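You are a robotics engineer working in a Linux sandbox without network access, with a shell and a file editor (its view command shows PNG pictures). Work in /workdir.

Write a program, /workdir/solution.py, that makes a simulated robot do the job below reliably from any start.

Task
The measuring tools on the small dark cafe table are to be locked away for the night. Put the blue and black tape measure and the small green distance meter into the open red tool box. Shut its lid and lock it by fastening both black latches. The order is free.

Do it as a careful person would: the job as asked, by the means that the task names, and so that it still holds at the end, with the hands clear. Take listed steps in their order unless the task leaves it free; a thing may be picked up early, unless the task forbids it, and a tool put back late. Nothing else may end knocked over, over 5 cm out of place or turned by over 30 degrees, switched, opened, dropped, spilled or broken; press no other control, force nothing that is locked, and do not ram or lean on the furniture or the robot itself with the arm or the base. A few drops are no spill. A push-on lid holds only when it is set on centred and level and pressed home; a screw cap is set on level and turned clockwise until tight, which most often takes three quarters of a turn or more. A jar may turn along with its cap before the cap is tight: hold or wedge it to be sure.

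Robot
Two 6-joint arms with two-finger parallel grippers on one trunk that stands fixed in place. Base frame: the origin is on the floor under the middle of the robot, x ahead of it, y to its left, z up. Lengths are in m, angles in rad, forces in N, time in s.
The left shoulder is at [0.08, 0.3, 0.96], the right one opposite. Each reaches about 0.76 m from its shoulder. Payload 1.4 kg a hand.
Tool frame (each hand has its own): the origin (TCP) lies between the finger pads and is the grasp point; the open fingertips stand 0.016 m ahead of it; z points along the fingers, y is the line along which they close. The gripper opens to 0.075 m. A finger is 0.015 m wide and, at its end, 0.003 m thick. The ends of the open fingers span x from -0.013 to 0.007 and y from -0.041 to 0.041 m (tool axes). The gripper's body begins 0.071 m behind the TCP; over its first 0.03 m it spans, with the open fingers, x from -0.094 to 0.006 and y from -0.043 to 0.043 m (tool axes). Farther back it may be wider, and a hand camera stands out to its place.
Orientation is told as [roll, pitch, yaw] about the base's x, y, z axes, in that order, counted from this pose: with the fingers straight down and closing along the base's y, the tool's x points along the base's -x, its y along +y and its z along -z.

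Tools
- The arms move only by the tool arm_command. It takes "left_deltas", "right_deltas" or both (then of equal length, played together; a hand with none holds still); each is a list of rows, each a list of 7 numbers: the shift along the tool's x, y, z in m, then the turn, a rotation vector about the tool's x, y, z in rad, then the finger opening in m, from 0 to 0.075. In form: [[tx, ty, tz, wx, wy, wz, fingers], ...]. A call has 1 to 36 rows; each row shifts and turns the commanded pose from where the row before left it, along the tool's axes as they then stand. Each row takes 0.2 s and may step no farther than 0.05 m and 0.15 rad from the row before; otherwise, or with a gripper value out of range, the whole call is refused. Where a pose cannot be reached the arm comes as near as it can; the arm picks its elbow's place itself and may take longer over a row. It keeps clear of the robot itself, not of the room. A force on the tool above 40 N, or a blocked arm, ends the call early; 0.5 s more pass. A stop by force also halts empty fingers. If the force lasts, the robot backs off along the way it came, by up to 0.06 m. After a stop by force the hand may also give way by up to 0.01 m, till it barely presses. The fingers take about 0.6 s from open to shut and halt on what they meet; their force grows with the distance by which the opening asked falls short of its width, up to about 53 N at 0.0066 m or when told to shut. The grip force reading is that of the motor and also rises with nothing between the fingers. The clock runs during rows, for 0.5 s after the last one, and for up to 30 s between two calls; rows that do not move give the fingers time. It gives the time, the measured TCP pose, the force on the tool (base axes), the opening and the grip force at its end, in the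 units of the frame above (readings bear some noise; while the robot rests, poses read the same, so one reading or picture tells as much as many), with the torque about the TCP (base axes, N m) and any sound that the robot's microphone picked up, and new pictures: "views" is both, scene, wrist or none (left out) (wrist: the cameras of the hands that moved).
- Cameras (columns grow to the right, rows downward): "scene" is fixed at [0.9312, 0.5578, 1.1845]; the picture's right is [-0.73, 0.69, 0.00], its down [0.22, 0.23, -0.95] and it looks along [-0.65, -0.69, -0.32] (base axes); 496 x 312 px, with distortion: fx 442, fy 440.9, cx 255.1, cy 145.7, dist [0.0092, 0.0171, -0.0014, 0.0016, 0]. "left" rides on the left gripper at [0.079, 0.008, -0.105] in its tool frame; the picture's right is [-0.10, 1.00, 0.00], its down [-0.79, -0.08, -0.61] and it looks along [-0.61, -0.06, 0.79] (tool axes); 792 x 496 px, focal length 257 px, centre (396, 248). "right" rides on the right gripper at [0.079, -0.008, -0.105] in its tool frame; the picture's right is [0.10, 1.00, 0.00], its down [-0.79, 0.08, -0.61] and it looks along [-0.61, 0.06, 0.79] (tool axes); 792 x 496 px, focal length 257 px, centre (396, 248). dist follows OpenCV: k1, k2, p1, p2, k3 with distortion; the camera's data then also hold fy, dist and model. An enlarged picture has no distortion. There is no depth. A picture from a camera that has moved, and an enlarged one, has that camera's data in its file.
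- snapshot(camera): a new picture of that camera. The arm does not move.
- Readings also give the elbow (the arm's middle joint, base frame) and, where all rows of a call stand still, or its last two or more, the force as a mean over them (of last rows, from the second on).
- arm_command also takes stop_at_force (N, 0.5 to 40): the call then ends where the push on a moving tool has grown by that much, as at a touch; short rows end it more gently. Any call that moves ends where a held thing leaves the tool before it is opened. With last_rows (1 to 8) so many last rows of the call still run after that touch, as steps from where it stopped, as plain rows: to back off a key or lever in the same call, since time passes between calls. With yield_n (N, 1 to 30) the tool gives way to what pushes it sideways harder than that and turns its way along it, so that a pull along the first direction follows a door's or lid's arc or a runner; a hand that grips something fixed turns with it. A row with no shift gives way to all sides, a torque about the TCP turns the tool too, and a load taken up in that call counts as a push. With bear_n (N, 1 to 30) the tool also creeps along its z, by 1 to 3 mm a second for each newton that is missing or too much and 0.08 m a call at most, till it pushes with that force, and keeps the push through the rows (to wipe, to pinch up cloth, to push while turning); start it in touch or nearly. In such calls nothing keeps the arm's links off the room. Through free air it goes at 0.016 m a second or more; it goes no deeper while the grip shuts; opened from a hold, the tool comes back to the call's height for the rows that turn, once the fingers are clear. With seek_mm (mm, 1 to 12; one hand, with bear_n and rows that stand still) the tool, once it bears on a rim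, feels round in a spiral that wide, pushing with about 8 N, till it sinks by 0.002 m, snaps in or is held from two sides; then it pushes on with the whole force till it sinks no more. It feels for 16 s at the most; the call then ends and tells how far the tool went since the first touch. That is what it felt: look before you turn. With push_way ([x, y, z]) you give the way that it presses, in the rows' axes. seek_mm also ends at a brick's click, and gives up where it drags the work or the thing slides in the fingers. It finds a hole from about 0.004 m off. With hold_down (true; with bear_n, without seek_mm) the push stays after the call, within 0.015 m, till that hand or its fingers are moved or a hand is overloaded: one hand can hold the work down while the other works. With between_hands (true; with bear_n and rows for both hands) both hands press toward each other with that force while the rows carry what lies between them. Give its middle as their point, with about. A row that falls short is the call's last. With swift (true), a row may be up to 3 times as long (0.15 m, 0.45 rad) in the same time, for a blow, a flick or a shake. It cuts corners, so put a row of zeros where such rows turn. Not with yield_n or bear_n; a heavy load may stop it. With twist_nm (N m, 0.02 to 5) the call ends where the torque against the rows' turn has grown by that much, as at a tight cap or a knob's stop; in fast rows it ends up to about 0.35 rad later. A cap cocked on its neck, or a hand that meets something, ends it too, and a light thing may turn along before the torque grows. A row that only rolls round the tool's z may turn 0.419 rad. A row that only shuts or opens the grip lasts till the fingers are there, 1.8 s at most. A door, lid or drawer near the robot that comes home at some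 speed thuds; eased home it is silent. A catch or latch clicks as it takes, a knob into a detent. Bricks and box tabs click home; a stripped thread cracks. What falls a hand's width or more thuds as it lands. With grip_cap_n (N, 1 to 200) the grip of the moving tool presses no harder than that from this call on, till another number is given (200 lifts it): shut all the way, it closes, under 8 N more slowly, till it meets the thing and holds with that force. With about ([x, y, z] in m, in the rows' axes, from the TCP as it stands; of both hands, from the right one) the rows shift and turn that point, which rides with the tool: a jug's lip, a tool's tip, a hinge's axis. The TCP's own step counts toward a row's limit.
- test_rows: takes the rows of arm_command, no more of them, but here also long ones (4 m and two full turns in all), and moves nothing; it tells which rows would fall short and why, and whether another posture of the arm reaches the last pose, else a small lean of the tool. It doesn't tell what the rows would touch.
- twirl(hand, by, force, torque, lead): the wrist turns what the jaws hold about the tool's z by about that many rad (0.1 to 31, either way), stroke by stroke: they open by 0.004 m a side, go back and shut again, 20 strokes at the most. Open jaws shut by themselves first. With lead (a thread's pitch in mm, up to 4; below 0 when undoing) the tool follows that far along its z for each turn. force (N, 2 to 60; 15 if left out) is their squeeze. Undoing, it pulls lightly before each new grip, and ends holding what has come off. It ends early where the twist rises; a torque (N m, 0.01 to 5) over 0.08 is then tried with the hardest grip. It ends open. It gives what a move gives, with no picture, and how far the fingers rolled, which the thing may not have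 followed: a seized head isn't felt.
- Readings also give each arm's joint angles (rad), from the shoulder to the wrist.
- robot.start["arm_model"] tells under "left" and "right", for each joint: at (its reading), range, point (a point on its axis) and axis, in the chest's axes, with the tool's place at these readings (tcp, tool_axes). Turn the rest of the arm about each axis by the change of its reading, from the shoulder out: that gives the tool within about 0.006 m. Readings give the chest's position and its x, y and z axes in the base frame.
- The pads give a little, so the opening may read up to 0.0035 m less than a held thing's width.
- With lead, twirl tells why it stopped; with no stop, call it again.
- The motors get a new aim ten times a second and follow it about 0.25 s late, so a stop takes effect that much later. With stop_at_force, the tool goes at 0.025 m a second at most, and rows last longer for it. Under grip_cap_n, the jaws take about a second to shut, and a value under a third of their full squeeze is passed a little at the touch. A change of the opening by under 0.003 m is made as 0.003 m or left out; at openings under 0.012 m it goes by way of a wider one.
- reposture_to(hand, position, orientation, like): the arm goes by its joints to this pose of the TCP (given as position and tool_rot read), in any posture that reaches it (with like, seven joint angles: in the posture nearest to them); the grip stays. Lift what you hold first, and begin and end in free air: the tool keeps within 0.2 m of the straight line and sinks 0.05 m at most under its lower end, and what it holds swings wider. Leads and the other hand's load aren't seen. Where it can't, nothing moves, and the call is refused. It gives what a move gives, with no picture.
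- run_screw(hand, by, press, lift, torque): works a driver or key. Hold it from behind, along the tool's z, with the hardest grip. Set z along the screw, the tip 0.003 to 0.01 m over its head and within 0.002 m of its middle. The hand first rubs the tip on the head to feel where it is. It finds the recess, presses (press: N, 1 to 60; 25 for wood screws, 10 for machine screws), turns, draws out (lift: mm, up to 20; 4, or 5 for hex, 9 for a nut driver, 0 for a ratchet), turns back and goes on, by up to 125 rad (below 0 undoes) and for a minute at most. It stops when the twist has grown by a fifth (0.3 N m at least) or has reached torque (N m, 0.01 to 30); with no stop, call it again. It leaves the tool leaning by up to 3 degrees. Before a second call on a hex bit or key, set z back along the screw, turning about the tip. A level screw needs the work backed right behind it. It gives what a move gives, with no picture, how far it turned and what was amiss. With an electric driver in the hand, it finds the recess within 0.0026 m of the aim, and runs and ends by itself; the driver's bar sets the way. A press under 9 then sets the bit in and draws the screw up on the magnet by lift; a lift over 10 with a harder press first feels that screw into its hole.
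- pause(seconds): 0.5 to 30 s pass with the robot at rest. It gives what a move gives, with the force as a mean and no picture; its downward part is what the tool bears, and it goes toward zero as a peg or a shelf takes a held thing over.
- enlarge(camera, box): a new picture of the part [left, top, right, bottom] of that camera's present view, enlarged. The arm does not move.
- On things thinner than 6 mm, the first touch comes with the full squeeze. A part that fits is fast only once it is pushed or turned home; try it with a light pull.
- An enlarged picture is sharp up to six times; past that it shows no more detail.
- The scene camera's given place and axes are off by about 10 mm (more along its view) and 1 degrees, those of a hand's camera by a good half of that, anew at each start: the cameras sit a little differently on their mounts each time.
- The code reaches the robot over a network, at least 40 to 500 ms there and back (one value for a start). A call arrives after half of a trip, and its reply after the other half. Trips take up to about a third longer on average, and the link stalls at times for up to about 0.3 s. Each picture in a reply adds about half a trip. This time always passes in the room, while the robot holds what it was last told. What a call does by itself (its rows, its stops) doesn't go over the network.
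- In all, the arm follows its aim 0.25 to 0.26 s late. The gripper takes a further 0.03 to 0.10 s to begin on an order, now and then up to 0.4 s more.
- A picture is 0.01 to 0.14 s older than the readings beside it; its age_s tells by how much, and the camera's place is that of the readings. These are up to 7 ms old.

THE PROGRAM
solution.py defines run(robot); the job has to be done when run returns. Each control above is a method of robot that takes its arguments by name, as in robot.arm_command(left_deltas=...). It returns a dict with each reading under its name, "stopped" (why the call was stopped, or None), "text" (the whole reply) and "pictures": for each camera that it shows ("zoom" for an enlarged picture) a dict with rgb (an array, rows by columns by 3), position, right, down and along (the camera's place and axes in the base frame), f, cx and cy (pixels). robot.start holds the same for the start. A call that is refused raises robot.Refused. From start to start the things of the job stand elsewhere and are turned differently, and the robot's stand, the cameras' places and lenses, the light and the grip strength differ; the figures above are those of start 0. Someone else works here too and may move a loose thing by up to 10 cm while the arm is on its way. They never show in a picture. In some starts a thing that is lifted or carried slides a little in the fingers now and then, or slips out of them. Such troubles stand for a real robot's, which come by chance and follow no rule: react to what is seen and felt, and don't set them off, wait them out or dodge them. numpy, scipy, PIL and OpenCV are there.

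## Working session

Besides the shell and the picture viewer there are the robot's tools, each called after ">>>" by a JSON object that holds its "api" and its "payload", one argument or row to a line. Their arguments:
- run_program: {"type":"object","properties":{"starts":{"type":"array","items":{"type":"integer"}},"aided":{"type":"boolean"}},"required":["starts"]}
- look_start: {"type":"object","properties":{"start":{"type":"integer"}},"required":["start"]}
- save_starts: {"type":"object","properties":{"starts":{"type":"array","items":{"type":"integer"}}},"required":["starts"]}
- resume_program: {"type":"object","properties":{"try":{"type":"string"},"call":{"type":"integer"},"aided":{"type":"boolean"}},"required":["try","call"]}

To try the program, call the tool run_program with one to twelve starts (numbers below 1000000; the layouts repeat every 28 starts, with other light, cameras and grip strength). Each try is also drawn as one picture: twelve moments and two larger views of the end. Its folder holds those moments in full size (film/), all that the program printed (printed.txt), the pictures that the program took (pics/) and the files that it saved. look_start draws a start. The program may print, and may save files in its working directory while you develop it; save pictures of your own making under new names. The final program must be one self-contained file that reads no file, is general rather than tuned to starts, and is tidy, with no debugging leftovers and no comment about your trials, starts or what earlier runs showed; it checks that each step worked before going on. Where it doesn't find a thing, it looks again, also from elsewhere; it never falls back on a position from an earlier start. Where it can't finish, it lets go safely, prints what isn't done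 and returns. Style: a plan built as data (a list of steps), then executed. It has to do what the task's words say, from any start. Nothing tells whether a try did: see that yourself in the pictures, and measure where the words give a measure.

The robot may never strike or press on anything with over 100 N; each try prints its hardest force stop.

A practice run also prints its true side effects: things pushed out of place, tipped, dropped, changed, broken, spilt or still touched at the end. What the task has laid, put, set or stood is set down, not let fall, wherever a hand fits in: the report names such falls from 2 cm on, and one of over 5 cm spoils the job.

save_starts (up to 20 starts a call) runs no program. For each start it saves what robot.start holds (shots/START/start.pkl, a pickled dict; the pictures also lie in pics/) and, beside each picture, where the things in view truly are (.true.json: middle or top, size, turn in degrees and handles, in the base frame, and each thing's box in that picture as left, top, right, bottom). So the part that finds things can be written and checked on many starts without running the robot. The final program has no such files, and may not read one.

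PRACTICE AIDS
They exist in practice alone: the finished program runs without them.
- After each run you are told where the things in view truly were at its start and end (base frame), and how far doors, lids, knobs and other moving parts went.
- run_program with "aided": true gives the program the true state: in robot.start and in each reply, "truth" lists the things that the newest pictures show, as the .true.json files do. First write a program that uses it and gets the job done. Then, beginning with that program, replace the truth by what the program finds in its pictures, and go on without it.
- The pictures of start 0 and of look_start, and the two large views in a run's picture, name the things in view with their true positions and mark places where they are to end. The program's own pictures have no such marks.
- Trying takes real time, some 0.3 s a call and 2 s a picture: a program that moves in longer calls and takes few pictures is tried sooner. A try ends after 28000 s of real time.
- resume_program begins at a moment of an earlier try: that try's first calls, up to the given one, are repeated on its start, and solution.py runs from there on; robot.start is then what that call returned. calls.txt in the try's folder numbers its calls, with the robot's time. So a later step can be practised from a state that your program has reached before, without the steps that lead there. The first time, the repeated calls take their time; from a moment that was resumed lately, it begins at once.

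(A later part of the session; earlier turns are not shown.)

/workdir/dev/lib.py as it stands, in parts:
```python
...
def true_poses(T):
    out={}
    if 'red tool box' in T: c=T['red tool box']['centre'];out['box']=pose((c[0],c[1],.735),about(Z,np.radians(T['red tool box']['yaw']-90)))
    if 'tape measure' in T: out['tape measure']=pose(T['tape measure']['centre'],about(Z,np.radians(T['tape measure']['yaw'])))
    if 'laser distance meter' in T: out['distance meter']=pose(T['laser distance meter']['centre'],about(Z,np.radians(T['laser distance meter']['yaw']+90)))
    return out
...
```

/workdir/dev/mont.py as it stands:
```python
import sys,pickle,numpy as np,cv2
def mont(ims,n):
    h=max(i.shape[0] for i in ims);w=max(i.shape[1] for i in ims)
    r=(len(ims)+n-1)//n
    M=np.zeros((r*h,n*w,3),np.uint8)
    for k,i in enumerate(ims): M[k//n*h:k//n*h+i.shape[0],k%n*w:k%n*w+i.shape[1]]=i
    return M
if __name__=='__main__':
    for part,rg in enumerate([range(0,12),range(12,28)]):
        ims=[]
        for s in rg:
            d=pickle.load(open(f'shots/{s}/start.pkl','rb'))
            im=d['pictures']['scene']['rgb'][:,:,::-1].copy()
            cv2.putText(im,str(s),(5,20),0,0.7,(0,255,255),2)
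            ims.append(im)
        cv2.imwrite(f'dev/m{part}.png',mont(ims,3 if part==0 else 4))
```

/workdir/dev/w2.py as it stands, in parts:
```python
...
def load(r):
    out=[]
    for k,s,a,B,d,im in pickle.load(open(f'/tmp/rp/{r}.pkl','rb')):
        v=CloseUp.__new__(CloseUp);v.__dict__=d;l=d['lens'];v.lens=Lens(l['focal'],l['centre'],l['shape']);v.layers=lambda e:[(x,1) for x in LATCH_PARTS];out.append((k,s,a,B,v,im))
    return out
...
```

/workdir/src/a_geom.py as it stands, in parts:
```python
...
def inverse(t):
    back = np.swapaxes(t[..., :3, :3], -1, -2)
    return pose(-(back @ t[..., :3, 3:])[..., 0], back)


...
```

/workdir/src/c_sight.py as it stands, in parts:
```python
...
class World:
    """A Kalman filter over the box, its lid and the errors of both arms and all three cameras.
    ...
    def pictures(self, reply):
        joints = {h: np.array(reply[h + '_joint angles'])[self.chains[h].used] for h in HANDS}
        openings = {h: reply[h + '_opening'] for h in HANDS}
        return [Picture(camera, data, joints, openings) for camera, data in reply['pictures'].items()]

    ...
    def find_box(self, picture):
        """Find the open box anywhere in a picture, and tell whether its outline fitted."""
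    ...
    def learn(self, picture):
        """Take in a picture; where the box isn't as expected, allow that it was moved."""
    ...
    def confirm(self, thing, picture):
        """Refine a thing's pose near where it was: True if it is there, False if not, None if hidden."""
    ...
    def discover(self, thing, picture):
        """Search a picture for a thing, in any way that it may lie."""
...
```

View /workdir/dev/m.png

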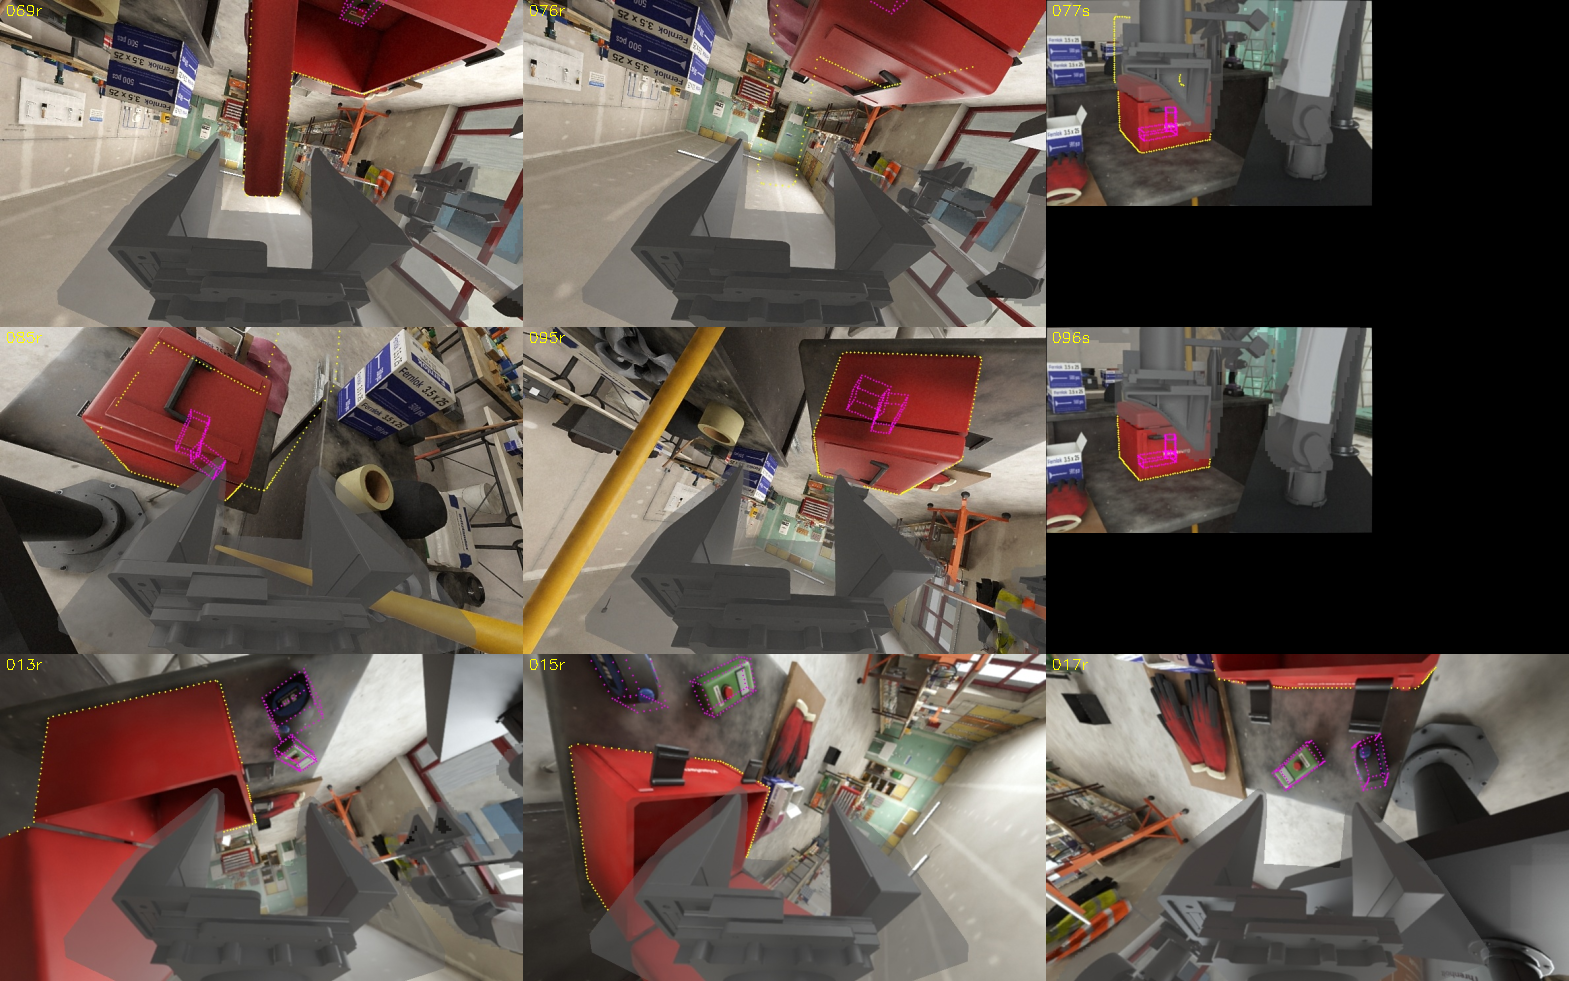

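```bash
cd /workdir/dev && export OMP_NUM_THREADS=1 OPENBLAS_NUM_THREADS=1 && cat > x4.py <<'EOF'
from lib import *
import re
for r in sys.argv[1:]:
    log=pickle.load(open(f'{r}/log.pkl','rb'));tr=open(f'{r}/trace.txt').read()
    S=log[0][2];W=World(S);TP=true_poses({t['name']:t for t in S['truth']})
    def pic(k):
        j=max([i for i in range(k) if log[i][0]!='snapshot'])
        return W.pictures({**log[j][2],'pictures':log[k][2]['pictures']})[0]
    p=pic(1);W.find_box(p)
    for t in W.things[::-1]: W.discover(t,p)
    out=[]
    for k in map(int,re.findall(r'#(\d+) look (?:left|right) .*survey',tr)):
        p=pic(k);W.learn(p);e=[]
        for t in W.things[::-1]:
            if (t.pose is not None and W.confirm(t,p)) or W.discover(t,p):
                e.append('%.0f'%(np.linalg.norm((inverse(W.box())@t.pose-inverse(TP['box'])@TP[t.name])[:3,3])*1000))
        q=pic(k);f=W.fit_outline
        out.append(f"{p.camera[0]}{'FT'[int(p.fitted)]}:{p.n0}({','.join(e)})" if hasattr(p,'n0') else '')
    print(r[-10:],*out)
    last={};mv=[]
    for i,(n,kw,x) in enumerate(log):
        for t in x.get('truth',[]):
            c=np.array(t.get('centre',t.get('top',[0,0,0])))
            if t['name'] in last and np.linalg.norm(c-last[t['name']])>.006 and 'latch' not in t['name'] and 'lid' not in t['name']: mv.append(f"{i}:{t['name'][:8]}:{((c-last[t['name']])*1000).round().astype(int)}")
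            last[t['name']]=c
    print('     ',*mv)
EOF
sed -i 's/^import re$/import re\n_l=World.learn\ndef _n(s,p):\n    r=_l(s,p);p.n0="%d,%.2f,%.0f"%getattr(p,"note",(0,0,0));return r\nWorld.learn=_n/' x4.py
(python3 x4.py ../runs/013_* ../runs/014_start[012] > /tmp/a.txt & python3 x4.py ../runs/014_start[3-8] > /tmp/b.txt; wait); cat /tmp/a.txt /tmp/b.txt
```

```text
013_start4 lT:129,0.97,2(2,1) lT:151,0.95,2(2,1) lT:137,1.00,1(1) rT:127,0.92,1(245) rT:115,0.94,9() rF:27,0.67,0() rT:164,0.96,7(354,243)
      0:work glo:[78 79  0] 0:open scr:[105  78  -5] 1:work glo:[-78 -79   0] 1:work glo:[78 79  0] 1:open scr:[-105  -78    5] 1:open scr:[105  78  -5] 2:work glo:[-78 -79   0] 2:work glo:[78 79  0] 2:open scr:[-105  -78    5] 2:open scr:[105  78  -5] 3:work glo:[-78 -79   0] 3:work glo:[78 79  0] 3:open scr:[-105  -78    5] 3:open scr:[105  78  -5] 4:work glo:[-78 -79   0] 4:open scr:[-105  -78    5] 4:work glo:[78 79  0] 4:open scr:[105  78  -5] 5:work glo:[-78 -79   0] 5:open scr:[-105  -78    5] 5:work glo:[78 79  0] 5:open scr:[105  78  -5] 6:work glo:[-78 -79   0] 8:open scr:[-105  -78    5] 22:tape mea:[-13   8  52] 23:tape mea:[ 0  2 66] 24:tape mea:[243 -77  57] 24:open scr:[105  78  -5] 25:red tool:[  0   0 -69] 25:red tool:[ 0  0 69] 25:open scr:[-105  -78    5] 25:open scr:[105  78  -5] 26:tape mea:[  5   5 -48] 26:red tool:[  0   0 -69] 26:red tool:[ 0  0 69] 26:open scr:[-105  -78    5] 26:open scr:[105  78  -5] 27:tape mea:[  9   2 -49] 27:red tool:[  0   0 -69] 27:red tool:[ 0  0 69] 27:open scr:[-105  -78    5] 27:open scr:[105  78  -5] 28:tape mea:[ -6  21 -67] 28:red tool:[  0   0 -69] 28:red tool:[ 0  0 69] 28:open scr:[-105  -78    5] 28:open scr:[105  78  -5] 29:red tool:[  0   0 -69] 29:red tool:[ 0  0 69] 29:open scr:[-105  -78    5] 29:open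 scr:[105  78  -5] 30:tape mea:[ 4 -1 -5] 30:red tool:[  0   0 -69] 30:red tool:[ 0  0 69] 30:open scr:[-105  -78    5] 30:open scr:[105  78  -5] 31:red tool:[  0   0 -69] 31:red tool:[ 0  0 69] 31:open scr:[-105  -78    5] 31:open scr:[105  78  -5] 32:red tool:[  0   0 -69] 32:red tool:[ 0  0 69] 32:open scr:[-105  -78    5] 32:open scr:[105  78  -5] 33:red tool:[  0   0 -69] 33:red tool:[ 0  0 69] 33:open scr:[-105  -78    5] 33:open scr:[105  78  -5] 34:red tool:[  0   0 -69] 34:red tool:[ 0  0 69] 34:open scr:[-105  -78    5] 34:open scr:[105  78  -5] 35:red tool:[  0   0 -69] 35:red tool:[ 0  0 69] 35:open scr:[-105  -78    5] 35:open scr:[105  78  -5] 36:red tool:[  0   0 -69] 36:red tool:[ 0  0 69] 36:open scr:[-105  -78    5] 36:open scr:[105  78  -5] 37:open scr:[-105  -78    5] 37:work glo:[78 79  0] 37:open scr:[105  78  -5] 38:work glo:[-78 -79   0] 38:open scr:[-105  -78    5] 38:work glo:[78 79  0] 38:open scr:[105  78  -5] 39:work glo:[-78 -79   0] 39:open scr:[-105  -78    5] 39:work glo:[78 79  0] 39:open scr:[105  78  -5] 40:work glo:[-78 -79   0] 40:open scr:[-105  -78    5] 40:work glo:[78 79  0] 40:open scr:[105  78  -5] 41:work glo:[-78 -79   0] 41:open scr:[-105  -78    5] 41:work glo:[78 79  0] 41:open scr:[105  78  -5] 42:work glo:[-78 -79   0] 42:open scr:[-105  -78    5] 42:work glo:[78 79  0] 42:open scr:[105  78  -5] 43:laser di:[-1  2 37] 43:measure :[-1  2 37] 43:work glo:[-78 -79   0] 43:open scr:[-105  -78    5] 43:work glo:[78 79  0] 43:open scr:[105  78  -5] 44:laser di:[ 175 -308  143] 44:measure :[ 198 -293  137] 44:open scr:[-105  -78    5] 44:work glo:[-78 -79   0] 44:open scr:[105  78  -5] 45:red tool:[  0   0 -69] 45:red tool:[ 0  0 69] 45:open scr:[-105  -78    5] 45:open scr:[105  78  -5] 46:red tool:[  0   0 -69] 46:laser di:[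  5  -1 -48] 46:measure :[  4  -1 -48] 46:red tool:[ 0  0 69] 46:open scr:[-105  -78    5] 46:open scr:[105  78  -5] 47:red tool:[  0   0 -69] 47:laser di:[ -9 -12 -57] 47:measure :[ -9 -13 -55] 47:red tool:[ 0  0 69] 47:open scr:[-105  -78    5] 47:open scr:[105  78  -5] 48:red tool:[  0   0 -69] 48:laser di:[ -5   9 -56] 48:measure :[ -7   8 -54] 48:red tool:[ 0  0 69] 48:open scr:[-105  -78    5] 48:open scr:[105  78  -5] 49:red tool:[  0   0 -69] 49:red tool:[ 0  0 69] 49:open scr:[-105  -78    5] 49:open scr:[105  78  -5] 50:red tool:[  0   0 -69] 50:laser di:[  3  -3 -10] 50:measure :[ 9 -9 -8] 50:red tool:[ 0  0 69] 50:open scr:[-105  -78    5] 50:open scr:[105  78  -5] 51:red tool:[  0   0 -69] 51:red tool:[ 0  0 69] 51:open scr:[-105  -78    5] 51:open scr:[105  78  -5] 52:red tool:[  0   0 -69] 52:red tool:[ 0  0 69] 52:open scr:[-105  -78    5] 52:open scr:[105  78  -5] 53:red tool:[  0   0 -69] 53:red tool:[ 0  0 69] 53:open scr:[-105  -78    5] 53:open scr:[105  78  -5] 54:red tool:[  0   0 -69] 54:red tool:[ 0  0 69] 54:open scr:[-105  -78    5] 54:open scr:[105  78  -5] 55:red tool:[  0   0 -69] 55:red tool:[ 0  0 69] 55:open scr:[-105  -78    5] 56:red tool:[  0   0 -69] 57:red tool:[ 0  0 69] 58:red tool:[  0   0 -69] 58:red tool:[ 0  0 69] 59:red tool:[  0   0 -69] 59:red tool:[ 0  0 69] 60:red tool:[  0   0 -69] 60:red tool:[ 0  0 69] 61:red tool:[  0   0 -69] 61:red tool:[ 0  0 69] 62:red tool:[  0   0 -69] 62:red tool:[ 0  0 69] 63:red tool:[  0   0 -69] 63:red tool:[ 0  0 69] 64:red tool:[  0   0 -69] 64:red tool:[ 0  0 69] 65:red tool:[  0   0 -69] 65:red tool:[ 0  0 69] 65:masking :[  0   0 -36] 66:red tool:[  0   0 -69] 66:red tool:[ 0  0 69] 67:red tool:[  0   0 -69] 67:red tool:[ 0  0 69] 68:red tool:[  0   0 -69] 68:red tool:[ 0  0 69] 69:red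 tool:[  0   0 -69] 69:red tool:[ 0  0 69] 70:red tool:[  0   0 -69] 70:red tool:[ 0  0 69] 71:red tool:[  0   0 -69] 71:red tool:[ 0  0 69] 72:red tool:[  0   0 -69] 72:red tool:[ 0  0 69] 73:red tool:[  0   0 -69] 73:red tool:[ 0  0 69] 74:red tool:[  0   0 -69] 74:red tool:[ 0  0 69] 75:red tool:[  0   0 -69] 75:red tool:[ 0  0 69] 76:red tool:[  0   0 -69] 76:red tool:[ 0  0 69] 77:red tool:[  0   0 -69] 77:red tool:[ 0  0 69] 78:red tool:[  0   0 -69] 78:red tool:[ 0  0 69] 79:red tool:[  0   0 -69] 79:red tool:[ 0  0 69] 80:red tool:[  0   0 -69] 80:red tool:[ 0  0 69] 81:work glo:[78 79  0] 81:open scr:[105  78  -5] 82:work glo:[-78 -79   0] 82:open scr:[-105  -78    5] 82:work glo:[78 79  0] 82:open scr:[105  78  -5] 83:work glo:[-78 -79   0] 83:open scr:[-105  -78    5] 83:work glo:[78 79  0] 83:open scr:[105  78  -5] 84:open scr:[-105  -78    5] 84:work glo:[-78 -79   0] 84:work glo:[78 79  0] 84:open scr:[105  78  -5] 85:open scr:[-105  -78    5] 85:work glo:[-78 -79   0] 85:work glo:[78 79  0] 85:open scr:[105  78  -5] 86:open scr:[-105  -78    5] 86:work glo:[-78 -79   0] 86:work glo:[78 79  0] 86:open scr:[105  78  -5] 87:work glo:[-78 -79   0] 87:open scr:[-105  -78    5] 87:work glo:[78 79  0] 87:open scr:[105  78  -5] 88:work glo:[-78 -79   0] 88:open scr:[-105  -78    5] 88:work glo:[78 79  0] 88:open scr:[105  78  -5] 89:work glo:[-78 -79   0] 89:open scr:[-105  -78    5] 89:work glo:[78 79  0] 89:open scr:[105  78  -5] 90:work glo:[-78 -79   0] 90:open scr:[-105  -78    5]
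013_start9 lT:132,0.95,2(2) lT:147,0.99,1(2,1) lT:149,0.99,2(2,1) rT:132,0.88,3(1,1) rT:99,0.97,1(2,3) rT:57,0.79,0(2,1)
      0:work glo:[78 80  0] 0:masking :[ 0  0 36] 1:work glo:[-78 -80   0] 1:work glo:[78 80  0] 1:masking :[  0   0 -36] 1:masking :[ 0  0 36] 2:work glo:[-78 -80   0] 2:work glo:[78 80  0] 2:masking :[  0   0 -36] 2:masking :[ 0  0 36] 3:work glo:[-78 -80   0] 3:work glo:[78 80  0] 3:masking :[  0   0 -36] 3:masking :[ 0  0 36] 4:work glo:[-78 -80   0] 4:work glo:[78 80  0] 4:open scr:[104  78  -5] 4:masking :[  0   0 -36] 4:masking :[ 0  0 36] 5:work glo:[-78 -80   0] 5:open scr:[-104  -78    5] 5:work glo:[78 80  0] 5:open scr:[104  78  -5] 5:masking :[  0   0 -36] 5:masking :[ 0  0 36] 6:work glo:[-78 -80   0] 6:masking :[  0   0 -36] 6:masking :[ 0  0 36] 7:masking :[  0   0 -36] 7:masking :[ 0  0 36] 8:open scr:[-104  -78    5] 8:masking :[  0   0 -36] 8:masking :[ 0  0 36] 9:masking :[  0   0 -36] 9:masking :[ 0  0 36] 10:masking :[  0   0 -36] 10:masking :[ 0  0 36] 28:tape mea:[-7 14 30] 29:tape mea:[233 -96 156] 29:open scr:[104  78  -5] 30:red tool:[  0   0 -69] 30:red tool:[ 0  0 69] 30:open scr:[-104  -78    5] 30:open scr:[104  78  -5] 31:tape mea:[ 13  12 -45] 31:red tool:[  0   0 -69] 31:red tool:[ 0  0 69] 31:open scr:[-104  -78    5] 31:open scr:[104  78  -5] 32:tape mea:[  2   4 -58] 32:red tool:[  0   0 -69] 32:red tool:[ 0  0 69] 32:open scr:[-104  -78    5] 32:open scr:[104  78  -5] 33:tape mea:[-11  26 -67] 33:red tool:[  0   0 -69] 33:red tool:[ 0  0 69] 33:open scr:[-104  -78    5] 33:open scr:[104  78  -5] 34:red tool:[  0   0 -69] 34:red tool:[ 0  0 69] 34:open scr:[-104  -78    5] 34:open scr:[104  78  -5] 35:tape mea:[ 3  0 -6] 35:red tool:[  0   0 -69] 35:red tool:[ 0  0 69] 35:open scr:[-104  -78    5] 35:open scr:[104  78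  -5] 36:red tool:[  0   0 -69] 36:red tool:[ 0  0 69] 36:open scr:[-104  -78    5] 36:open scr:[104  78  -5] 37:red tool:[  0   0 -69] 37:red tool:[ 0  0 69] 37:open scr:[-104  -78    5] 37:open scr:[104  78  -5] 38:red tool:[  0   0 -69] 38:red tool:[ 0  0 69] 38:open scr:[-104  -78    5] 38:open scr:[104  78  -5] 39:red tool:[  0   0 -69] 39:red tool:[ 0  0 69] 39:open scr:[-104  -78    5] 39:open scr:[104  78  -5] 40:red tool:[  0   0 -69] 41:red tool:[ 0  0 69] 41:open scr:[-104  -78    5] 42:red tool:[  0   0 -69] 42:red tool:[ 0  0 69] 42:work glo:[78 80  0] 43:red tool:[  0   0 -69] 43:work glo:[-78 -80   0] 43:red tool:[ 0  0 69] 43:work glo:[78 80  0] 44:red tool:[  0   0 -69] 44:work glo:[-78 -80   0] 44:red tool:[ 0  0 69] 44:work glo:[78 80  0] 45:red tool:[  0   0 -69] 45:work glo:[-78 -80   0] 45:red tool:[ 0  0 69] 45:work glo:[78 80  0] 46:red tool:[  0   0 -69] 46:work glo:[-78 -80   0] 46:red tool:[ 0  0 69] 46:work glo:[78 80  0] 47:red tool:[  0   0 -69] 47:work glo:[-78 -80   0] 47:red tool:[ 0  0 69] 47:work glo:[78 80  0] 48:red tool:[  0   0 -69] 48:work glo:[-78 -80   0] 48:red tool:[ 0  0 69] 48:work glo:[78 80  0] 49:red tool:[  0   0 -69] 49:work glo:[-78 -80   0] 49:red tool:[ 0  0 69] 49:work glo:[78 80  0] 50:red tool:[  0   0 -69] 50:laser di:[-3  3 36] 50:measure :[-4  4 37] 50:work glo:[-78 -80   0] 50:red tool:[ 0  0 69] 50:work glo:[78 80  0] 51:red tool:[  0   0 -69] 51:laser di:[ 201 -252  149] 51:measure :[ 170 -246  143] 51:red tool:[ 0  0 69] 51:work glo:[-78 -80   0] 51:masking :[  0   0 -36] 51:open scr:[104  78  -5] 52:red tool:[  0   0 -69] 52:red tool:[ 0  0 69] 52:open scr:[-104  -78    5] 52:masking :[ 0  0 36] 52:masking :[  0   0 -36] 52:open scr:[104  78  -5] 53:red tool:[  0   0 -69] 53:laser di:[  7  -4 -46] 53:measure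 :[  8  -5 -45] 53:red tool:[ 0  0 69] 53:open scr:[-104  -78    5] 53:masking :[ 0  0 36] 53:open scr:[104  78  -5] 54:red tool:[  0   0 -69] 54:laser di:[-13  -7 -60] 54:measure :[-12  -9 -60] 54:red tool:[ 0  0 69] 54:open scr:[-104  -78    5] 54:masking :[  0   0 -36] 54:masking :[ 0  0 36] 54:open scr:[104  78  -5] 55:red tool:[  0   0 -69] 55:laser di:[-17  -4 -57] 55:red tool:[ 0  0 69] 55:measure :[-16  -5 -55] 55:open scr:[-104  -78    5] 55:masking :[  0   0 -36] 55:open scr:[104  78  -5] 55:masking :[ 0  0 36] 56:red tool:[  0   0 -69] 56:red tool:[ 0  0 69] 56:open scr:[-104  -78    5] 56:open scr:[104  78  -5] 56:masking :[  0   0 -36] 56:masking :[ 0  0 36] 57:red tool:[  0   0 -69] 57:laser di:[  1   0 -13] 57:red tool:[ 0  0 69] 57:measure :[  9  -5 -11] 57:open scr:[-104  -78    5] 57:open scr:[104  78  -5] 57:masking :[  0   0 -36] 57:masking :[ 0  0 36] 58:red tool:[  0   0 -69] 58:red tool:[ 0  0 69] 58:open scr:[-104  -78    5] 58:masking :[  0   0 -36] 58:masking :[ 0  0 36] 58:open scr:[104  78  -5] 59:red tool:[  0   0 -69] 59:red tool:[ 0  0 69] 59:open scr:[-104  -78    5] 59:masking :[  0   0 -36] 59:masking :[ 0  0 36] 59:open scr:[104  78  -5] 60:red tool:[  0   0 -69] 60:red tool:[ 0  0 69] 60:open scr:[-104  -78    5] 60:masking :[  0   0 -36] 60:open scr:[104  78  -5] 61:red tool:[  0   0 -69] 61:red tool:[ 0  0 69] 61:open scr:[-104  -78    5] 61:masking :[ 0  0 36] 61:masking :[  0   0 -36] 61:open scr:[104  78  -5] 62:red tool:[  0   0 -69] 65:red tool:[ 0  0 69] 65:masking :[ 0  0 36] 65:masking :[  0   0 -36] 66:red tool:[  0   0 -69] 66:red tool:[ 0  0 69] 66:masking :[ 0  0 36] 66:masking :[  0   0 -36] 67:red tool:[  0   0 -69] 67:red tool:[ 0  0 69] 67:masking :[ 0  0 36] 67:masking :[  0   0 -36] 68:red tool:[  0   0 -69] 68:red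 tool:[ 0  0 69] 68:masking :[ 0  0 36] 68:masking :[  0   0 -36] 69:red tool:[  0   0 -69] 69:red tool:[ 0  0 69] 69:open scr:[-104  -78    5] 70:red tool:[  0   0 -69] 70:red tool:[ 0  0 69] 71:red tool:[  0   0 -69] 71:red tool:[ 0  0 69] 72:red tool:[  0   0 -69] 72:red tool:[ 0  0 69] 73:red tool:[  0   0 -69] 73:red tool:[ 0  0 69] 74:red tool:[  0   0 -69] 74:red tool:[ 0  0 69] 75:red tool:[  0   0 -69] 75:red tool:[ 0  0 69] 75:masking :[ 0  0 36] 75:masking :[  0   0 -36] 76:red tool:[  0   0 -69] 76:red tool:[ 0  0 69] 76:masking :[ 0  0 36] 76:masking :[  0   0 -36] 77:red tool:[  0   0 -69] 77:red tool:[ 0  0 69] 77:masking :[ 0  0 36] 77:masking :[  0   0 -36] 78:red tool:[  0   0 -69] 78:red tool:[ 0  0 69] 78:masking :[ 0  0 36] 78:masking :[  0   0 -36] 79:red tool:[  0   0 -69] 79:red tool:[ 0  0 69] 79:masking :[ 0  0 36] 79:masking :[  0   0 -36] 79:open scr:[104  78  -5] 80:open scr:[-104  -78    5] 80:masking :[ 0  0 36] 80:masking :[  0   0 -36] 80:work glo:[78 80  0] 80:open scr:[104  78  -5] 81:work glo:[-78 -80   0] 81:open scr:[-104  -78    5] 81:masking :[ 0  0 36] 81:masking :[  0   0 -36] 81:work glo:[78 80  0] 81:open scr:[104  78  -5] 82:work glo:[-78 -80   0] 82:open scr:[-104  -78    5] 82:masking :[ 0  0 36] 82:masking :[  0   0 -36] 82:work glo:[78 80  0] 82:open scr:[104  78  -5] 83:work glo:[-78 -80   0] 83:open scr:[-104  -78    5] 83:masking :[ 0  0 36] 83:masking :[  0   0 -36] 83:work glo:[78 80  0] 83:open scr:[104  78  -5] 84:masking :[ 0  0 36] 84:masking :[  0   0 -36] 84:work glo:[-78 -80   0] 84:open scr:[-104  -78    5] 85:masking :[ 0  0 36] 85:masking :[  0   0 -36] 86:masking :[ 0  0 36] 86:masking :[  0   0 -36] 87:masking :[ 0  0 36] 87:masking :[  0   0 -36] 88:masking :[ 0  0 36] 88:masking :[  0   0 -36] 89:masking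 :[ 0  0 36] 89:masking :[  0   0 -36] 90:masking :[ 0  0 36] 90:masking :[  0   0 -36] 91:masking :[ 0  0 36] 91:masking :[  0   0 -36]
014_start0 lT:94,1.00,5(3) lT:113,1.00,2(2,1) lT:146,1.00,3(2) rT:97,0.78,2(3) rT:94,0.86,5(3) rF:28,0.68,0(2,3)
      0:work glo:[78 79  0] 0:masking :[ 0  0 36] 0:open scr:[105  78  -5] 1:work glo:[-78 -79   0] 1:work glo:[78 79  0] 1:open scr:[-105  -78    5] 1:masking :[  0   0 -36] 1:masking :[ 0  0 36] 1:open scr:[105  78  -5] 2:work glo:[-78 -79   0] 2:work glo:[78 79  0] 2:open scr:[-105  -78    5] 2:masking :[  0   0 -36] 2:masking :[ 0  0 36] 2:open scr:[105  78  -5] 3:work glo:[-78 -79   0] 3:work glo:[78 79  0] 3:open scr:[-105  -78    5] 3:masking :[  0   0 -36] 3:masking :[ 0  0 36] 3:open scr:[105  78  -5] 4:work glo:[-78 -79   0] 4:work glo:[78 79  0] 4:open scr:[-105  -78    5] 4:masking :[  0   0 -36] 4:masking :[ 0  0 36] 5:work glo:[-78 -79   0] 5:work glo:[78 79  0] 5:masking :[  0   0 -36] 5:masking :[ 0  0 36] 6:work glo:[-78 -79   0] 6:work glo:[78 79  0] 6:masking :[  0   0 -36] 6:masking :[ 0  0 36] 6:open scr:[105  78  -5] 7:work glo:[-78 -79   0] 7:open scr:[-105  -78    5] 7:work glo:[78 79  0] 7:masking :[  0   0 -36] 7:masking :[ 0  0 36] 7:open scr:[105  78  -5] 8:work glo:[-78 -79   0] 8:open scr:[-105  -78    5] 8:work glo:[78 79  0] 8:open scr:[105  78  -5] 8:masking :[  0   0 -36] 8:masking :[ 0  0 36] 9:open scr:[-105  -78    5] 9:open scr:[105  78  -5] 9:masking :[  0   0 -36] 9:masking :[ 0  0 36] 10:masking :[  0   0 -36] 10:masking :[ 0  0 36] 11:masking :[  0   0 -36] 13:work glo:[-78 -79   0] 14:open scr:[-105  -78    5] 15:red tool:[  0   0 -69] 15:red tool:[ 0  0 69] 16:red tool:[  0   0 -69] 16:red tool:[ 0  0 69] 28:tape mea:[-24   3  44] 29:tape mea:[-1 14 52] 30:tape mea:[ 272 -185   89]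 31:red tool:[  0   0 -69] 31:red tool:[ 0  0 69] 32:tape mea:[ 11  -6 -51] 32:red tool:[  0   0 -69] 32:red tool:[ 0  0 69] 33:tape mea:[  3  -4 -61] 33:red tool:[  0   0 -69] 33:red tool:[ 0  0 69] 34:tape mea:[ -6 -33 -56] 34:red tool:[  0   0 -69] 34:red tool:[ 0  0 69] 35:tape mea:[-3 -1 -7] 35:red tool:[  0   0 -69] 35:red tool:[ 0  0 69] 36:tape mea:[ 4 -3 -7] 36:red tool:[  0   0 -69] 36:red tool:[ 0  0 69] 37:red tool:[  0   0 -69] 37:red tool:[ 0  0 69] 38:red tool:[  0   0 -69] 38:red tool:[ 0  0 69] 39:red tool:[  0   0 -69] 39:red tool:[ 0  0 69] 40:red tool:[  0   0 -69] 40:red tool:[ 0  0 69] 41:red tool:[  0   0 -69] 41:red tool:[ 0  0 69] 42:red tool:[  0   0 -69] 42:red tool:[ 0  0 69] 48:laser di:[-7 11 44] 48:measure :[-7 12 43] 49:laser di:[ 223 -186  133] 49:measure :[ 236 -201  139] 49:open scr:[105  78  -5] 50:open scr:[-105  -78    5] 50:open scr:[105  78  -5] 51:open scr:[-105  -78    5] 51:open scr:[105  78  -5] 52:laser di:[ 21  -7 -44] 52:measure :[ 19  -7 -44] 52:open scr:[-105  -78    5] 52:open scr:[105  78  -5] 53:laser di:[ -2   7 -60] 53:measure :[  1   4 -61] 53:open scr:[-105  -78    5] 53:open scr:[105  78  -5] 54:laser di:[ -6  24 -54] 54:measure :[ -3  19 -56] 54:open scr:[-105  -78    5] 54:open scr:[105  78  -5] 55:open scr:[-105  -78    5] 55:open scr:[105  78  -5] 56:laser di:[  2   1 -12] 56:measure :[  6   1 -13] 56:open scr:[-105  -78    5] 56:open scr:[105  78  -5] 57:open scr:[-105  -78    5] 57:open scr:[105  78  -5] 58:open scr:[-105  -78    5] 58:open scr:[105  78  -5] 59:open scr:[-105  -78    5] 59:open scr:[105  78  -5] 60:red tool:[  0   0 -69] 60:red tool:[ 0  0 69] 60:open scr:[-105  -78    5] 60:open scr:[105  78  -5] 61:red tool:[  0   0 -69] 61:red tool:[ 0  0 69] 61:open scr:[-105  -78    5] 62:red tool:[  0   0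 -69] 62:red tool:[ 0  0 69] 63:red tool:[  0   0 -69] 63:red tool:[ 0  0 69] 78:open scr:[105  78  -5] 79:open scr:[-105  -78    5] 79:work glo:[78 79  0] 79:open scr:[105  78  -5] 80:work glo:[-78 -79   0] 80:open scr:[-105  -78    5] 80:work glo:[78 79  0] 80:open scr:[105  78  -5] 81:work glo:[-78 -79   0] 81:open scr:[-105  -78    5] 81:work glo:[78 79  0] 81:open scr:[105  78  -5] 82:open scr:[-105  -78    5] 82:work glo:[-78 -79   0] 82:work glo:[78 79  0] 82:open scr:[105  78  -5] 83:open scr:[-105  -78    5] 83:work glo:[-78 -79   0] 83:work glo:[78 79  0] 83:open scr:[105  78  -5] 84:open scr:[-105  -78    5] 84:work glo:[-78 -79   0] 84:work glo:[78 79  0] 84:open scr:[105  78  -5] 85:work glo:[-78 -79   0] 85:open scr:[-105  -78    5] 85:work glo:[78 79  0] 85:open scr:[105  78  -5] 86:work glo:[-78 -79   0] 86:open scr:[-105  -78    5] 86:work glo:[78 79  0] 86:open scr:[105  78  -5] 87:work glo:[-78 -79   0] 87:open scr:[-105  -78    5] 87:work glo:[78 79  0] 87:open scr:[105  78  -5] 88:open scr:[-105  -78    5] 88:work glo:[-78 -79   0] 88:work glo:[78 79  0] 88:open scr:[105  78  -5] 89:open scr:[-105  -78    5] 89:masking :[ 0  0 36] 89:masking :[  0   0 -36] 90:masking :[ 0  0 36] 90:masking :[  0   0 -36] 104:masking :[ 0  0 36] 104:masking :[  0   0 -36] 105:masking :[ 0  0 36] 105:masking :[  0   0 -36] 106:masking :[ 0  0 36] 106:masking :[  0   0 -36] 107:masking :[ 0  0 36] 107:masking :[  0   0 -36] 108:masking :[ 0  0 36] 108:masking :[  0   0 -36]
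< truncated lines 7-16 >
...masking :[  0   0 -36] 108:work glo:[78 79  0] 108:open scr:[104  79  -5] 109:open scr:[-104  -79    5] 109:work glo:[-78 -79   0] 109:masking :[ 0  0 36] 109:masking :[  0   0 -36] 109:work glo:[78 79  0] 109:open scr:[104  79  -5] 110:work glo:[-78 -79   0] 110:open scr:[-104  -79    5] 110:masking :[ 0  0 36] 110:masking :[  0   0 -36] 110:work glo:[78 79  0] 110:open scr:[104  79  -5] 111:work glo:[-78 -79   0] 111:open scr:[-104  -79    5] 111:masking :[ 0  0 36] 111:masking :[  0   0 -36] 111:work glo:[78 79  0] 111:open scr:[104  79  -5] 112:work glo:[-78 -79   0] 112:open scr:[-104  -79    5] 112:masking :[ 0  0 36] 112:masking :[  0   0 -36] 112:work glo:[78 79  0] 112:open scr:[104  79  -5] 113:open scr:[-104  -79    5] 113:work glo:[-78 -79   0] 113:masking :[ 0  0 36] 113:masking :[  0   0 -36] 113:work glo:[78 79  0] 113:open scr:[104  79  -5] 114:open scr:[-104  -79    5] 114:work glo:[-78 -79   0] 114:masking :[ 0  0 36] 114:masking :[  0   0 -36] 114:work glo:[78 79  0] 114:open scr:[104  79  -5] 115:masking :[ 0  0 36] 115:masking :[  0   0 -36] 115:open scr:[-104  -79    5] 115:work glo:[-78 -79   0] 116:masking :[ 0  0 36] 116:masking :[  0   0 -36] 117:masking :[ 0  0 36] 117:masking :[  0   0 -36] 118:masking :[ 0  0 36] 118:masking :[  0   0 -36] 119:masking :[ 0  0 36] 119:masking :[  0   0 -36] 120:masking :[ 0  0 36] 120:masking :[  0   0 -36] 121:masking :[ 0  0 36] 121:masking :[  0   0 -36] 122:masking :[ 0  0 36] 122:masking :[  0   0 -36] 123:masking :[ 0  0 36] 123:masking :[  0   0 -36] 124:masking :[ 0  0 36] 124:masking :[  0   0 -36] 125:masking :[ 0  0 36] 125:masking :[  0   0 -36] 126:masking :[ 0  0 36] 126:masking :[  0   0 -36] 127:masking :[ 0  0 36] 127:masking :[  0   0 -36] 128:masking :[ 0  0 36] 128:masking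 :[  0   0 -36] 128:work glo:[78 79  0] 128:open scr:[104  79  -5] 129:masking :[ 0  0 36] 129:masking :[  0   0 -36] 129:open scr:[-104  -79    5] 129:work glo:[-78 -79   0] 129:work glo:[78 79  0] 129:open scr:[104  79  -5] 130:masking :[ 0  0 36] 130:masking :[  0   0 -36] 130:open scr:[-104  -79    5] 130:work glo:[-78 -79   0] 130:work glo:[78 79  0] 130:open scr:[104  79  -5] 131:masking :[ 0  0 36] 131:open scr:[-104  -79    5] 131:masking :[  0   0 -36] 131:work glo:[-78 -79   0] 131:work glo:[78 79  0] 131:open scr:[104  79  -5] 131:screw bo:[ 0  0 95] 132:masking :[ 0  0 36] 132:masking :[  0   0 -36] 132:open scr:[-104  -79    5] 132:work glo:[-78 -79   0]
014_start7 lT:121,0.98,1(3,1) lT:144,0.97,3(3,1) lT:139,0.99,0(1) rT:145,0.97,4() rT:102,0.81,7(313) rT:55,0.78,3()
      0:work glo:[78 79  0] 0:open scr:[105  78  -5] 1:work glo:[-78 -79   0] 1:open scr:[-105  -78    5] 1:work glo:[78 79  0] 1:open scr:[105  78  -5] 2:work glo:[-78 -79   0] 2:open scr:[-105  -78    5] 2:work glo:[78 79  0] 2:open scr:[105  78  -5] 3:work glo:[-78 -79   0] 3:open scr:[-105  -78    5] 3:work glo:[78 79  0] 3:open scr:[105  78  -5] 4:work glo:[-78 -79   0] 4:open scr:[-105  -78    5] 4:work glo:[78 79  0] 4:open scr:[105  78  -5] 5:work glo:[-78 -79   0] 5:open scr:[-105  -78    5] 5:work glo:[78 79  0] 5:open scr:[105  78  -5] 6:work glo:[-78 -79   0] 8:open scr:[-105  -78    5] 8:work glo:[78 79  0] 8:open scr:[105  78  -5] 9:work glo:[-78 -79   0] 9:open scr:[-105  -78    5] 9:open scr:[105  78  -5] 10:open scr:[-105  -78    5] 10:open scr:[105  78  -5] 11:open scr:[-105  -78    5] 11:open scr:[105  78  -5] 12:open scr:[-105  -78    5] 18:laser di:[-4  7 38] 18:measure :[-4  7 38] 19:laser di:[ 186 -230  133] 19:measure :[ 189 -234  132] 20:red tool:[  0   0 -69] 20:red tool:[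 0  0 69] 21:red tool:[  0   0 -69] 21:laser di:[  2  -7 -48] 21:measure :[  3  -7 -48] 21:red tool:[ 0  0 69] 22:red tool:[  0   0 -69] 22:laser di:[ -3 -11 -59] 22:measure :[ -1 -10 -57] 22:red tool:[ 0  0 69] 23:red tool:[  0   0 -69] 23:laser di:[  9  -9 -52] 23:measure :[ 11 -10 -52] 23:red tool:[ 0  0 69] 24:red tool:[  0   0 -69] 24:red tool:[ 0  0 69] 25:red tool:[  0   0 -69] 25:laser di:[ 1 -1 -6] 25:measure :[ 2 -2 -6] 25:red tool:[ 0  0 69] 26:red tool:[  0   0 -69] 26:red tool:[ 0  0 69] 27:red tool:[  0   0 -69] 27:red tool:[ 0  0 69] 28:red tool:[  0   0 -69] 28:red tool:[ 0  0 69] 29:red tool:[  0   0 -69] 29:red tool:[ 0  0 69] 30:red tool:[  0   0 -69] 30:red tool:[ 0  0 69] 31:red tool:[  0   0 -69] 31:red tool:[ 0  0 69] 32:red tool:[  0   0 -69] 32:red tool:[ 0  0 69] 33:red tool:[  0   0 -69] 33:red tool:[ 0  0 69] 42:tape mea:[-23  -1  52] 43:tape mea:[-5  9 65] 44:tape mea:[229 -44  58] 44:open scr:[105  78  -5] 45:open scr:[-105  -78    5] 45:open scr:[105  78  -5] 46:tape mea:[  9  -2 -46] 46:open scr:[-105  -78    5] 46:open scr:[105  78  -5] 47:tape mea:[  7  12 -63] 47:open scr:[-105  -78    5] 47:open scr:[105  78  -5] 48:tape mea:[ 12  -2 -56] 48:open scr:[-105  -78    5] 48:open scr:[105  78  -5] 49:open scr:[-105  -78    5] 49:open scr:[105  78  -5] 50:open scr:[-105  -78    5] 50:open scr:[105  78  -5] 51:open scr:[-105  -78    5] 51:open scr:[105  78  -5] 52:open scr:[-105  -78    5] 52:open scr:[105  78  -5] 53:open scr:[-105  -78    5] 53:open scr:[105  78  -5] 54:red tool:[  0   0 -69] 54:red tool:[ 0  0 69] 54:open scr:[-105  -78    5] 54:open scr:[105  78  -5] 55:red tool:[  0   0 -69] 57:red tool:[ 0  0 69] 58:red tool:[  0   0 -69] 58:red tool:[ 0  0 69] 59:red tool:[  0   0 -69] 59:red tool:[ 0  0 69] 59:open scr:[-105  -78    5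] 60:red tool:[  0   0 -69] 60:red tool:[ 0  0 69] 61:red tool:[  0   0 -69] 61:red tool:[ 0  0 69] 62:red tool:[  0   0 -69] 62:red tool:[ 0  0 69] 63:red tool:[  0   0 -69] 63:red tool:[ 0  0 69] 64:red tool:[  0   0 -69] 64:red tool:[ 0  0 69] 65:red tool:[  0   0 -69] 65:red tool:[ 0  0 69] 66:red tool:[  0   0 -69] 66:red tool:[ 0  0 69] 67:red tool:[  0   0 -69] 67:red tool:[ 0  0 69] 68:red tool:[  0   0 -69] 68:red tool:[ 0  0 69] 69:red tool:[  0   0 -69] 69:red tool:[ 0  0 69] 70:red tool:[  0   0 -69] 70:red tool:[ 0  0 69] 71:red tool:[  0   0 -69] 71:red tool:[ 0  0 69] 72:red tool:[  0   0 -69] 72:red tool:[ 0  0 69] 73:red tool:[  0   0 -69] 73:red tool:[ 0  0 69] 74:red tool:[  0   0 -69] 74:red tool:[ 0  0 69] 75:red tool:[  0   0 -69] 75:red tool:[ 0  0 69] 75:masking :[  0   0 -36] 76:red tool:[  0   0 -69] 76:red tool:[ 0  0 69] 76:masking :[ 0  0 36] 76:masking :[  0   0 -36] 77:red tool:[  0   0 -69] 77:red tool:[ 0  0 69] 77:masking :[ 0  0 36] 77:masking :[  0   0 -36] 78:red tool:[  0   0 -69] 78:red tool:[ 0  0 69] 78:masking :[ 0  0 36] 78:masking :[  0   0 -36] 79:red tool:[  0   0 -69] 79:red tool:[ 0  0 69] 79:masking :[ 0  0 36] 79:masking :[  0   0 -36] 80:red tool:[  0   0 -69] 80:red tool:[ 0  0 69] 80:masking :[ 0  0 36] 80:masking :[  0   0 -36] 80:open scr:[105  78  -5] 81:open scr:[-105  -78    5] 81:masking :[ 0  0 36] 81:masking :[  0   0 -36] 81:work glo:[78 79  0] 81:open scr:[105  78  -5] 82:work glo:[-78 -79   0] 82:open scr:[-105  -78    5] 82:masking :[ 0  0 36] 82:masking :[  0   0 -36] 82:work glo:[78 79  0] 82:open scr:[105  78  -5] 83:work glo:[-78 -79   0] 83:open scr:[-105  -78    5] 83:masking :[ 0  0 36] 83:masking :[  0   0 -36] 83:work glo:[78 79  0] 83:open scr:[105  78  -5] 84:open scr:[-105  -78    5] 84:work glo:[-78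 -79   0] 84:masking :[ 0  0 36] 84:masking :[  0   0 -36] 84:work glo:[78 79  0] 84:open scr:[105  78  -5] 85:open scr:[-105  -78    5] 85:work glo:[-78 -79   0] 85:masking :[ 0  0 36] 85:masking :[  0   0 -36] 85:work glo:[78 79  0] 85:open scr:[105  78  -5] 86:open scr:[-105  -78    5] 86:work glo:[-78 -79   0] 86:masking :[ 0  0 36] 86:masking :[  0   0 -36] 86:work glo:[78 79  0] 86:open scr:[105  78  -5] 87:work glo:[-78 -79   0] 87:open scr:[-105  -78    5] 87:masking :[ 0  0 36] 87:masking :[  0   0 -36] 87:work glo:[78 79  0] 87:open scr:[105  78  -5] 88:work glo:[-78 -79   0] 88:open scr:[-105  -78    5] 88:masking :[ 0  0 36] 88:masking :[  0   0 -36] 88:work glo:[78 79  0] 88:open scr:[105  78  -5] 89:work glo:[-78 -79   0] 89:open scr:[-105  -78    5] 89:masking :[ 0  0 36] 89:masking :[  0   0 -36] 89:work glo:[78 79  0] 89:open scr:[105  78  -5] 90:open scr:[-105  -78    5] 90:work glo:[-78 -79   0] 90:masking :[ 0  0 36] 90:masking :[  0   0 -36] 90:work glo:[78 79  0] 90:open scr:[105  78  -5] 91:open scr:[-105  -78    5] 91:work glo:[-78 -79   0] 91:masking :[ 0  0 36] 91:masking :[  0   0 -36] 91:open scr:[105  78  -5] 92:masking :[ 0  0 36] 92:masking :[  0   0 -36] 92:open scr:[-105  -78    5] 93:masking :[ 0  0 36] 93:masking :[  0   0 -36] 94:masking :[ 0  0 36] 94:masking :[  0   0 -36] 95:masking :[ 0  0 36] 95:masking :[  0   0 -36] 96:masking :[ 0  0 36] 96:masking :[  0   0 -36] 97:masking :[ 0  0 36] 97:masking :[  0   0 -36] 98:masking :[ 0  0 36] 98:masking :[  0   0 -36] 99:masking :[ 0  0 36] 99:masking :[  0   0 -36] 100:masking :[ 0  0 36] 100:masking :[  0   0 -36] 101:masking :[ 0  0 36] 101:masking :[  0   0 -36] 102:masking :[ 0  0 36] 102:masking :[  0   0 -36] 103:masking :[ 0  0 36] 103:masking :[  0   0 -36] 104:masking :[ 0  0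 36] 104:masking :[  0   0 -36] 104:open scr:[105  78  -5] 105:open scr:[-105  -78    5] 105:masking :[ 0  0 36] 105:masking :[  0   0 -36] 105:open scr:[105  78  -5] 106:open scr:[-105  -78    5] 106:masking :[ 0  0 36] 106:masking :[  0   0 -36] 106:open scr:[105  78  -5] 107:open scr:[-105  -78    5] 107:masking :[ 0  0 36] 107:masking :[  0   0 -36] 107:open scr:[105  78  -5] 108:masking :[ 0  0 36] 108:masking :[  0   0 -36] 108:open scr:[-105  -78    5] 109:masking :[ 0  0 36] 109:masking :[  0   0 -36]
014_start8 lT:94,0.96,2(2,2) lT:69,1.00,2(2,1) lT:124,1.00,3(9,1) lT:84,1.00,3(2,1) lT:112,0.99,1(1,3)
      0:work glo:[78 80  0] 0:open scr:[104  78  -5] 1:work glo:[-78 -80   0] 1:work glo:[78 80  0] 1:open scr:[-104  -78    5] 1:open scr:[104  78  -5] 2:work glo:[-78 -80   0] 2:work glo:[78 80  0] 2:open scr:[-104  -78    5] 2:open scr:[104  78  -5] 3:work glo:[-78 -80   0] 3:work glo:[78 80  0] 3:open scr:[-104  -78    5] 3:open scr:[104  78  -5] 4:work glo:[-78 -80   0] 4:open scr:[-104  -78    5] 4:work glo:[78 80  0] 4:open scr:[104  78  -5] 5:work glo:[-78 -80   0] 5:open scr:[-104  -78    5] 5:work glo:[78 80  0] 5:open scr:[104  78  -5] 6:work glo:[-78 -80   0] 6:open scr:[-104  -78    5] 6:work glo:[78 80  0] 6:open scr:[104  78  -5] 7:work glo:[-78 -80   0] 7:open scr:[-104  -78    5] 7:work glo:[78 80  0] 7:open scr:[104  78  -5] 8:work glo:[-78 -80   0] 8:open scr:[-104  -78    5] 8:work glo:[78 80  0] 8:open scr:[104  78  -5] 9:work glo:[-78 -80   0] 9:open scr:[-104  -78    5] 9:open scr:[104  78  -5] 10:open scr:[-104  -78    5] 10:open scr:[104  78  -5] 11:open scr:[-104  -78    5] 11:work glo:[78 80  0] 11:open scr:[104  78  -5] 12:work glo:[-78 -80   0] 12:work glo:[78 80  0] 12:open scr:[-104  -78    5] 12:open scr:[104  78  -5] 13:work glo:[-78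 -80   0] 13:work glo:[78 80  0] 13:open scr:[-104  -78    5] 13:open scr:[104  78  -5] 14:work glo:[-78 -80   0] 14:work glo:[78 80  0] 14:open scr:[-104  -78    5] 14:open scr:[104  78  -5] 15:work glo:[-78 -80   0] 15:work glo:[78 80  0] 15:open scr:[-104  -78    5] 15:open scr:[104  78  -5] 16:work glo:[-78 -80   0] 16:open scr:[-104  -78    5]
```

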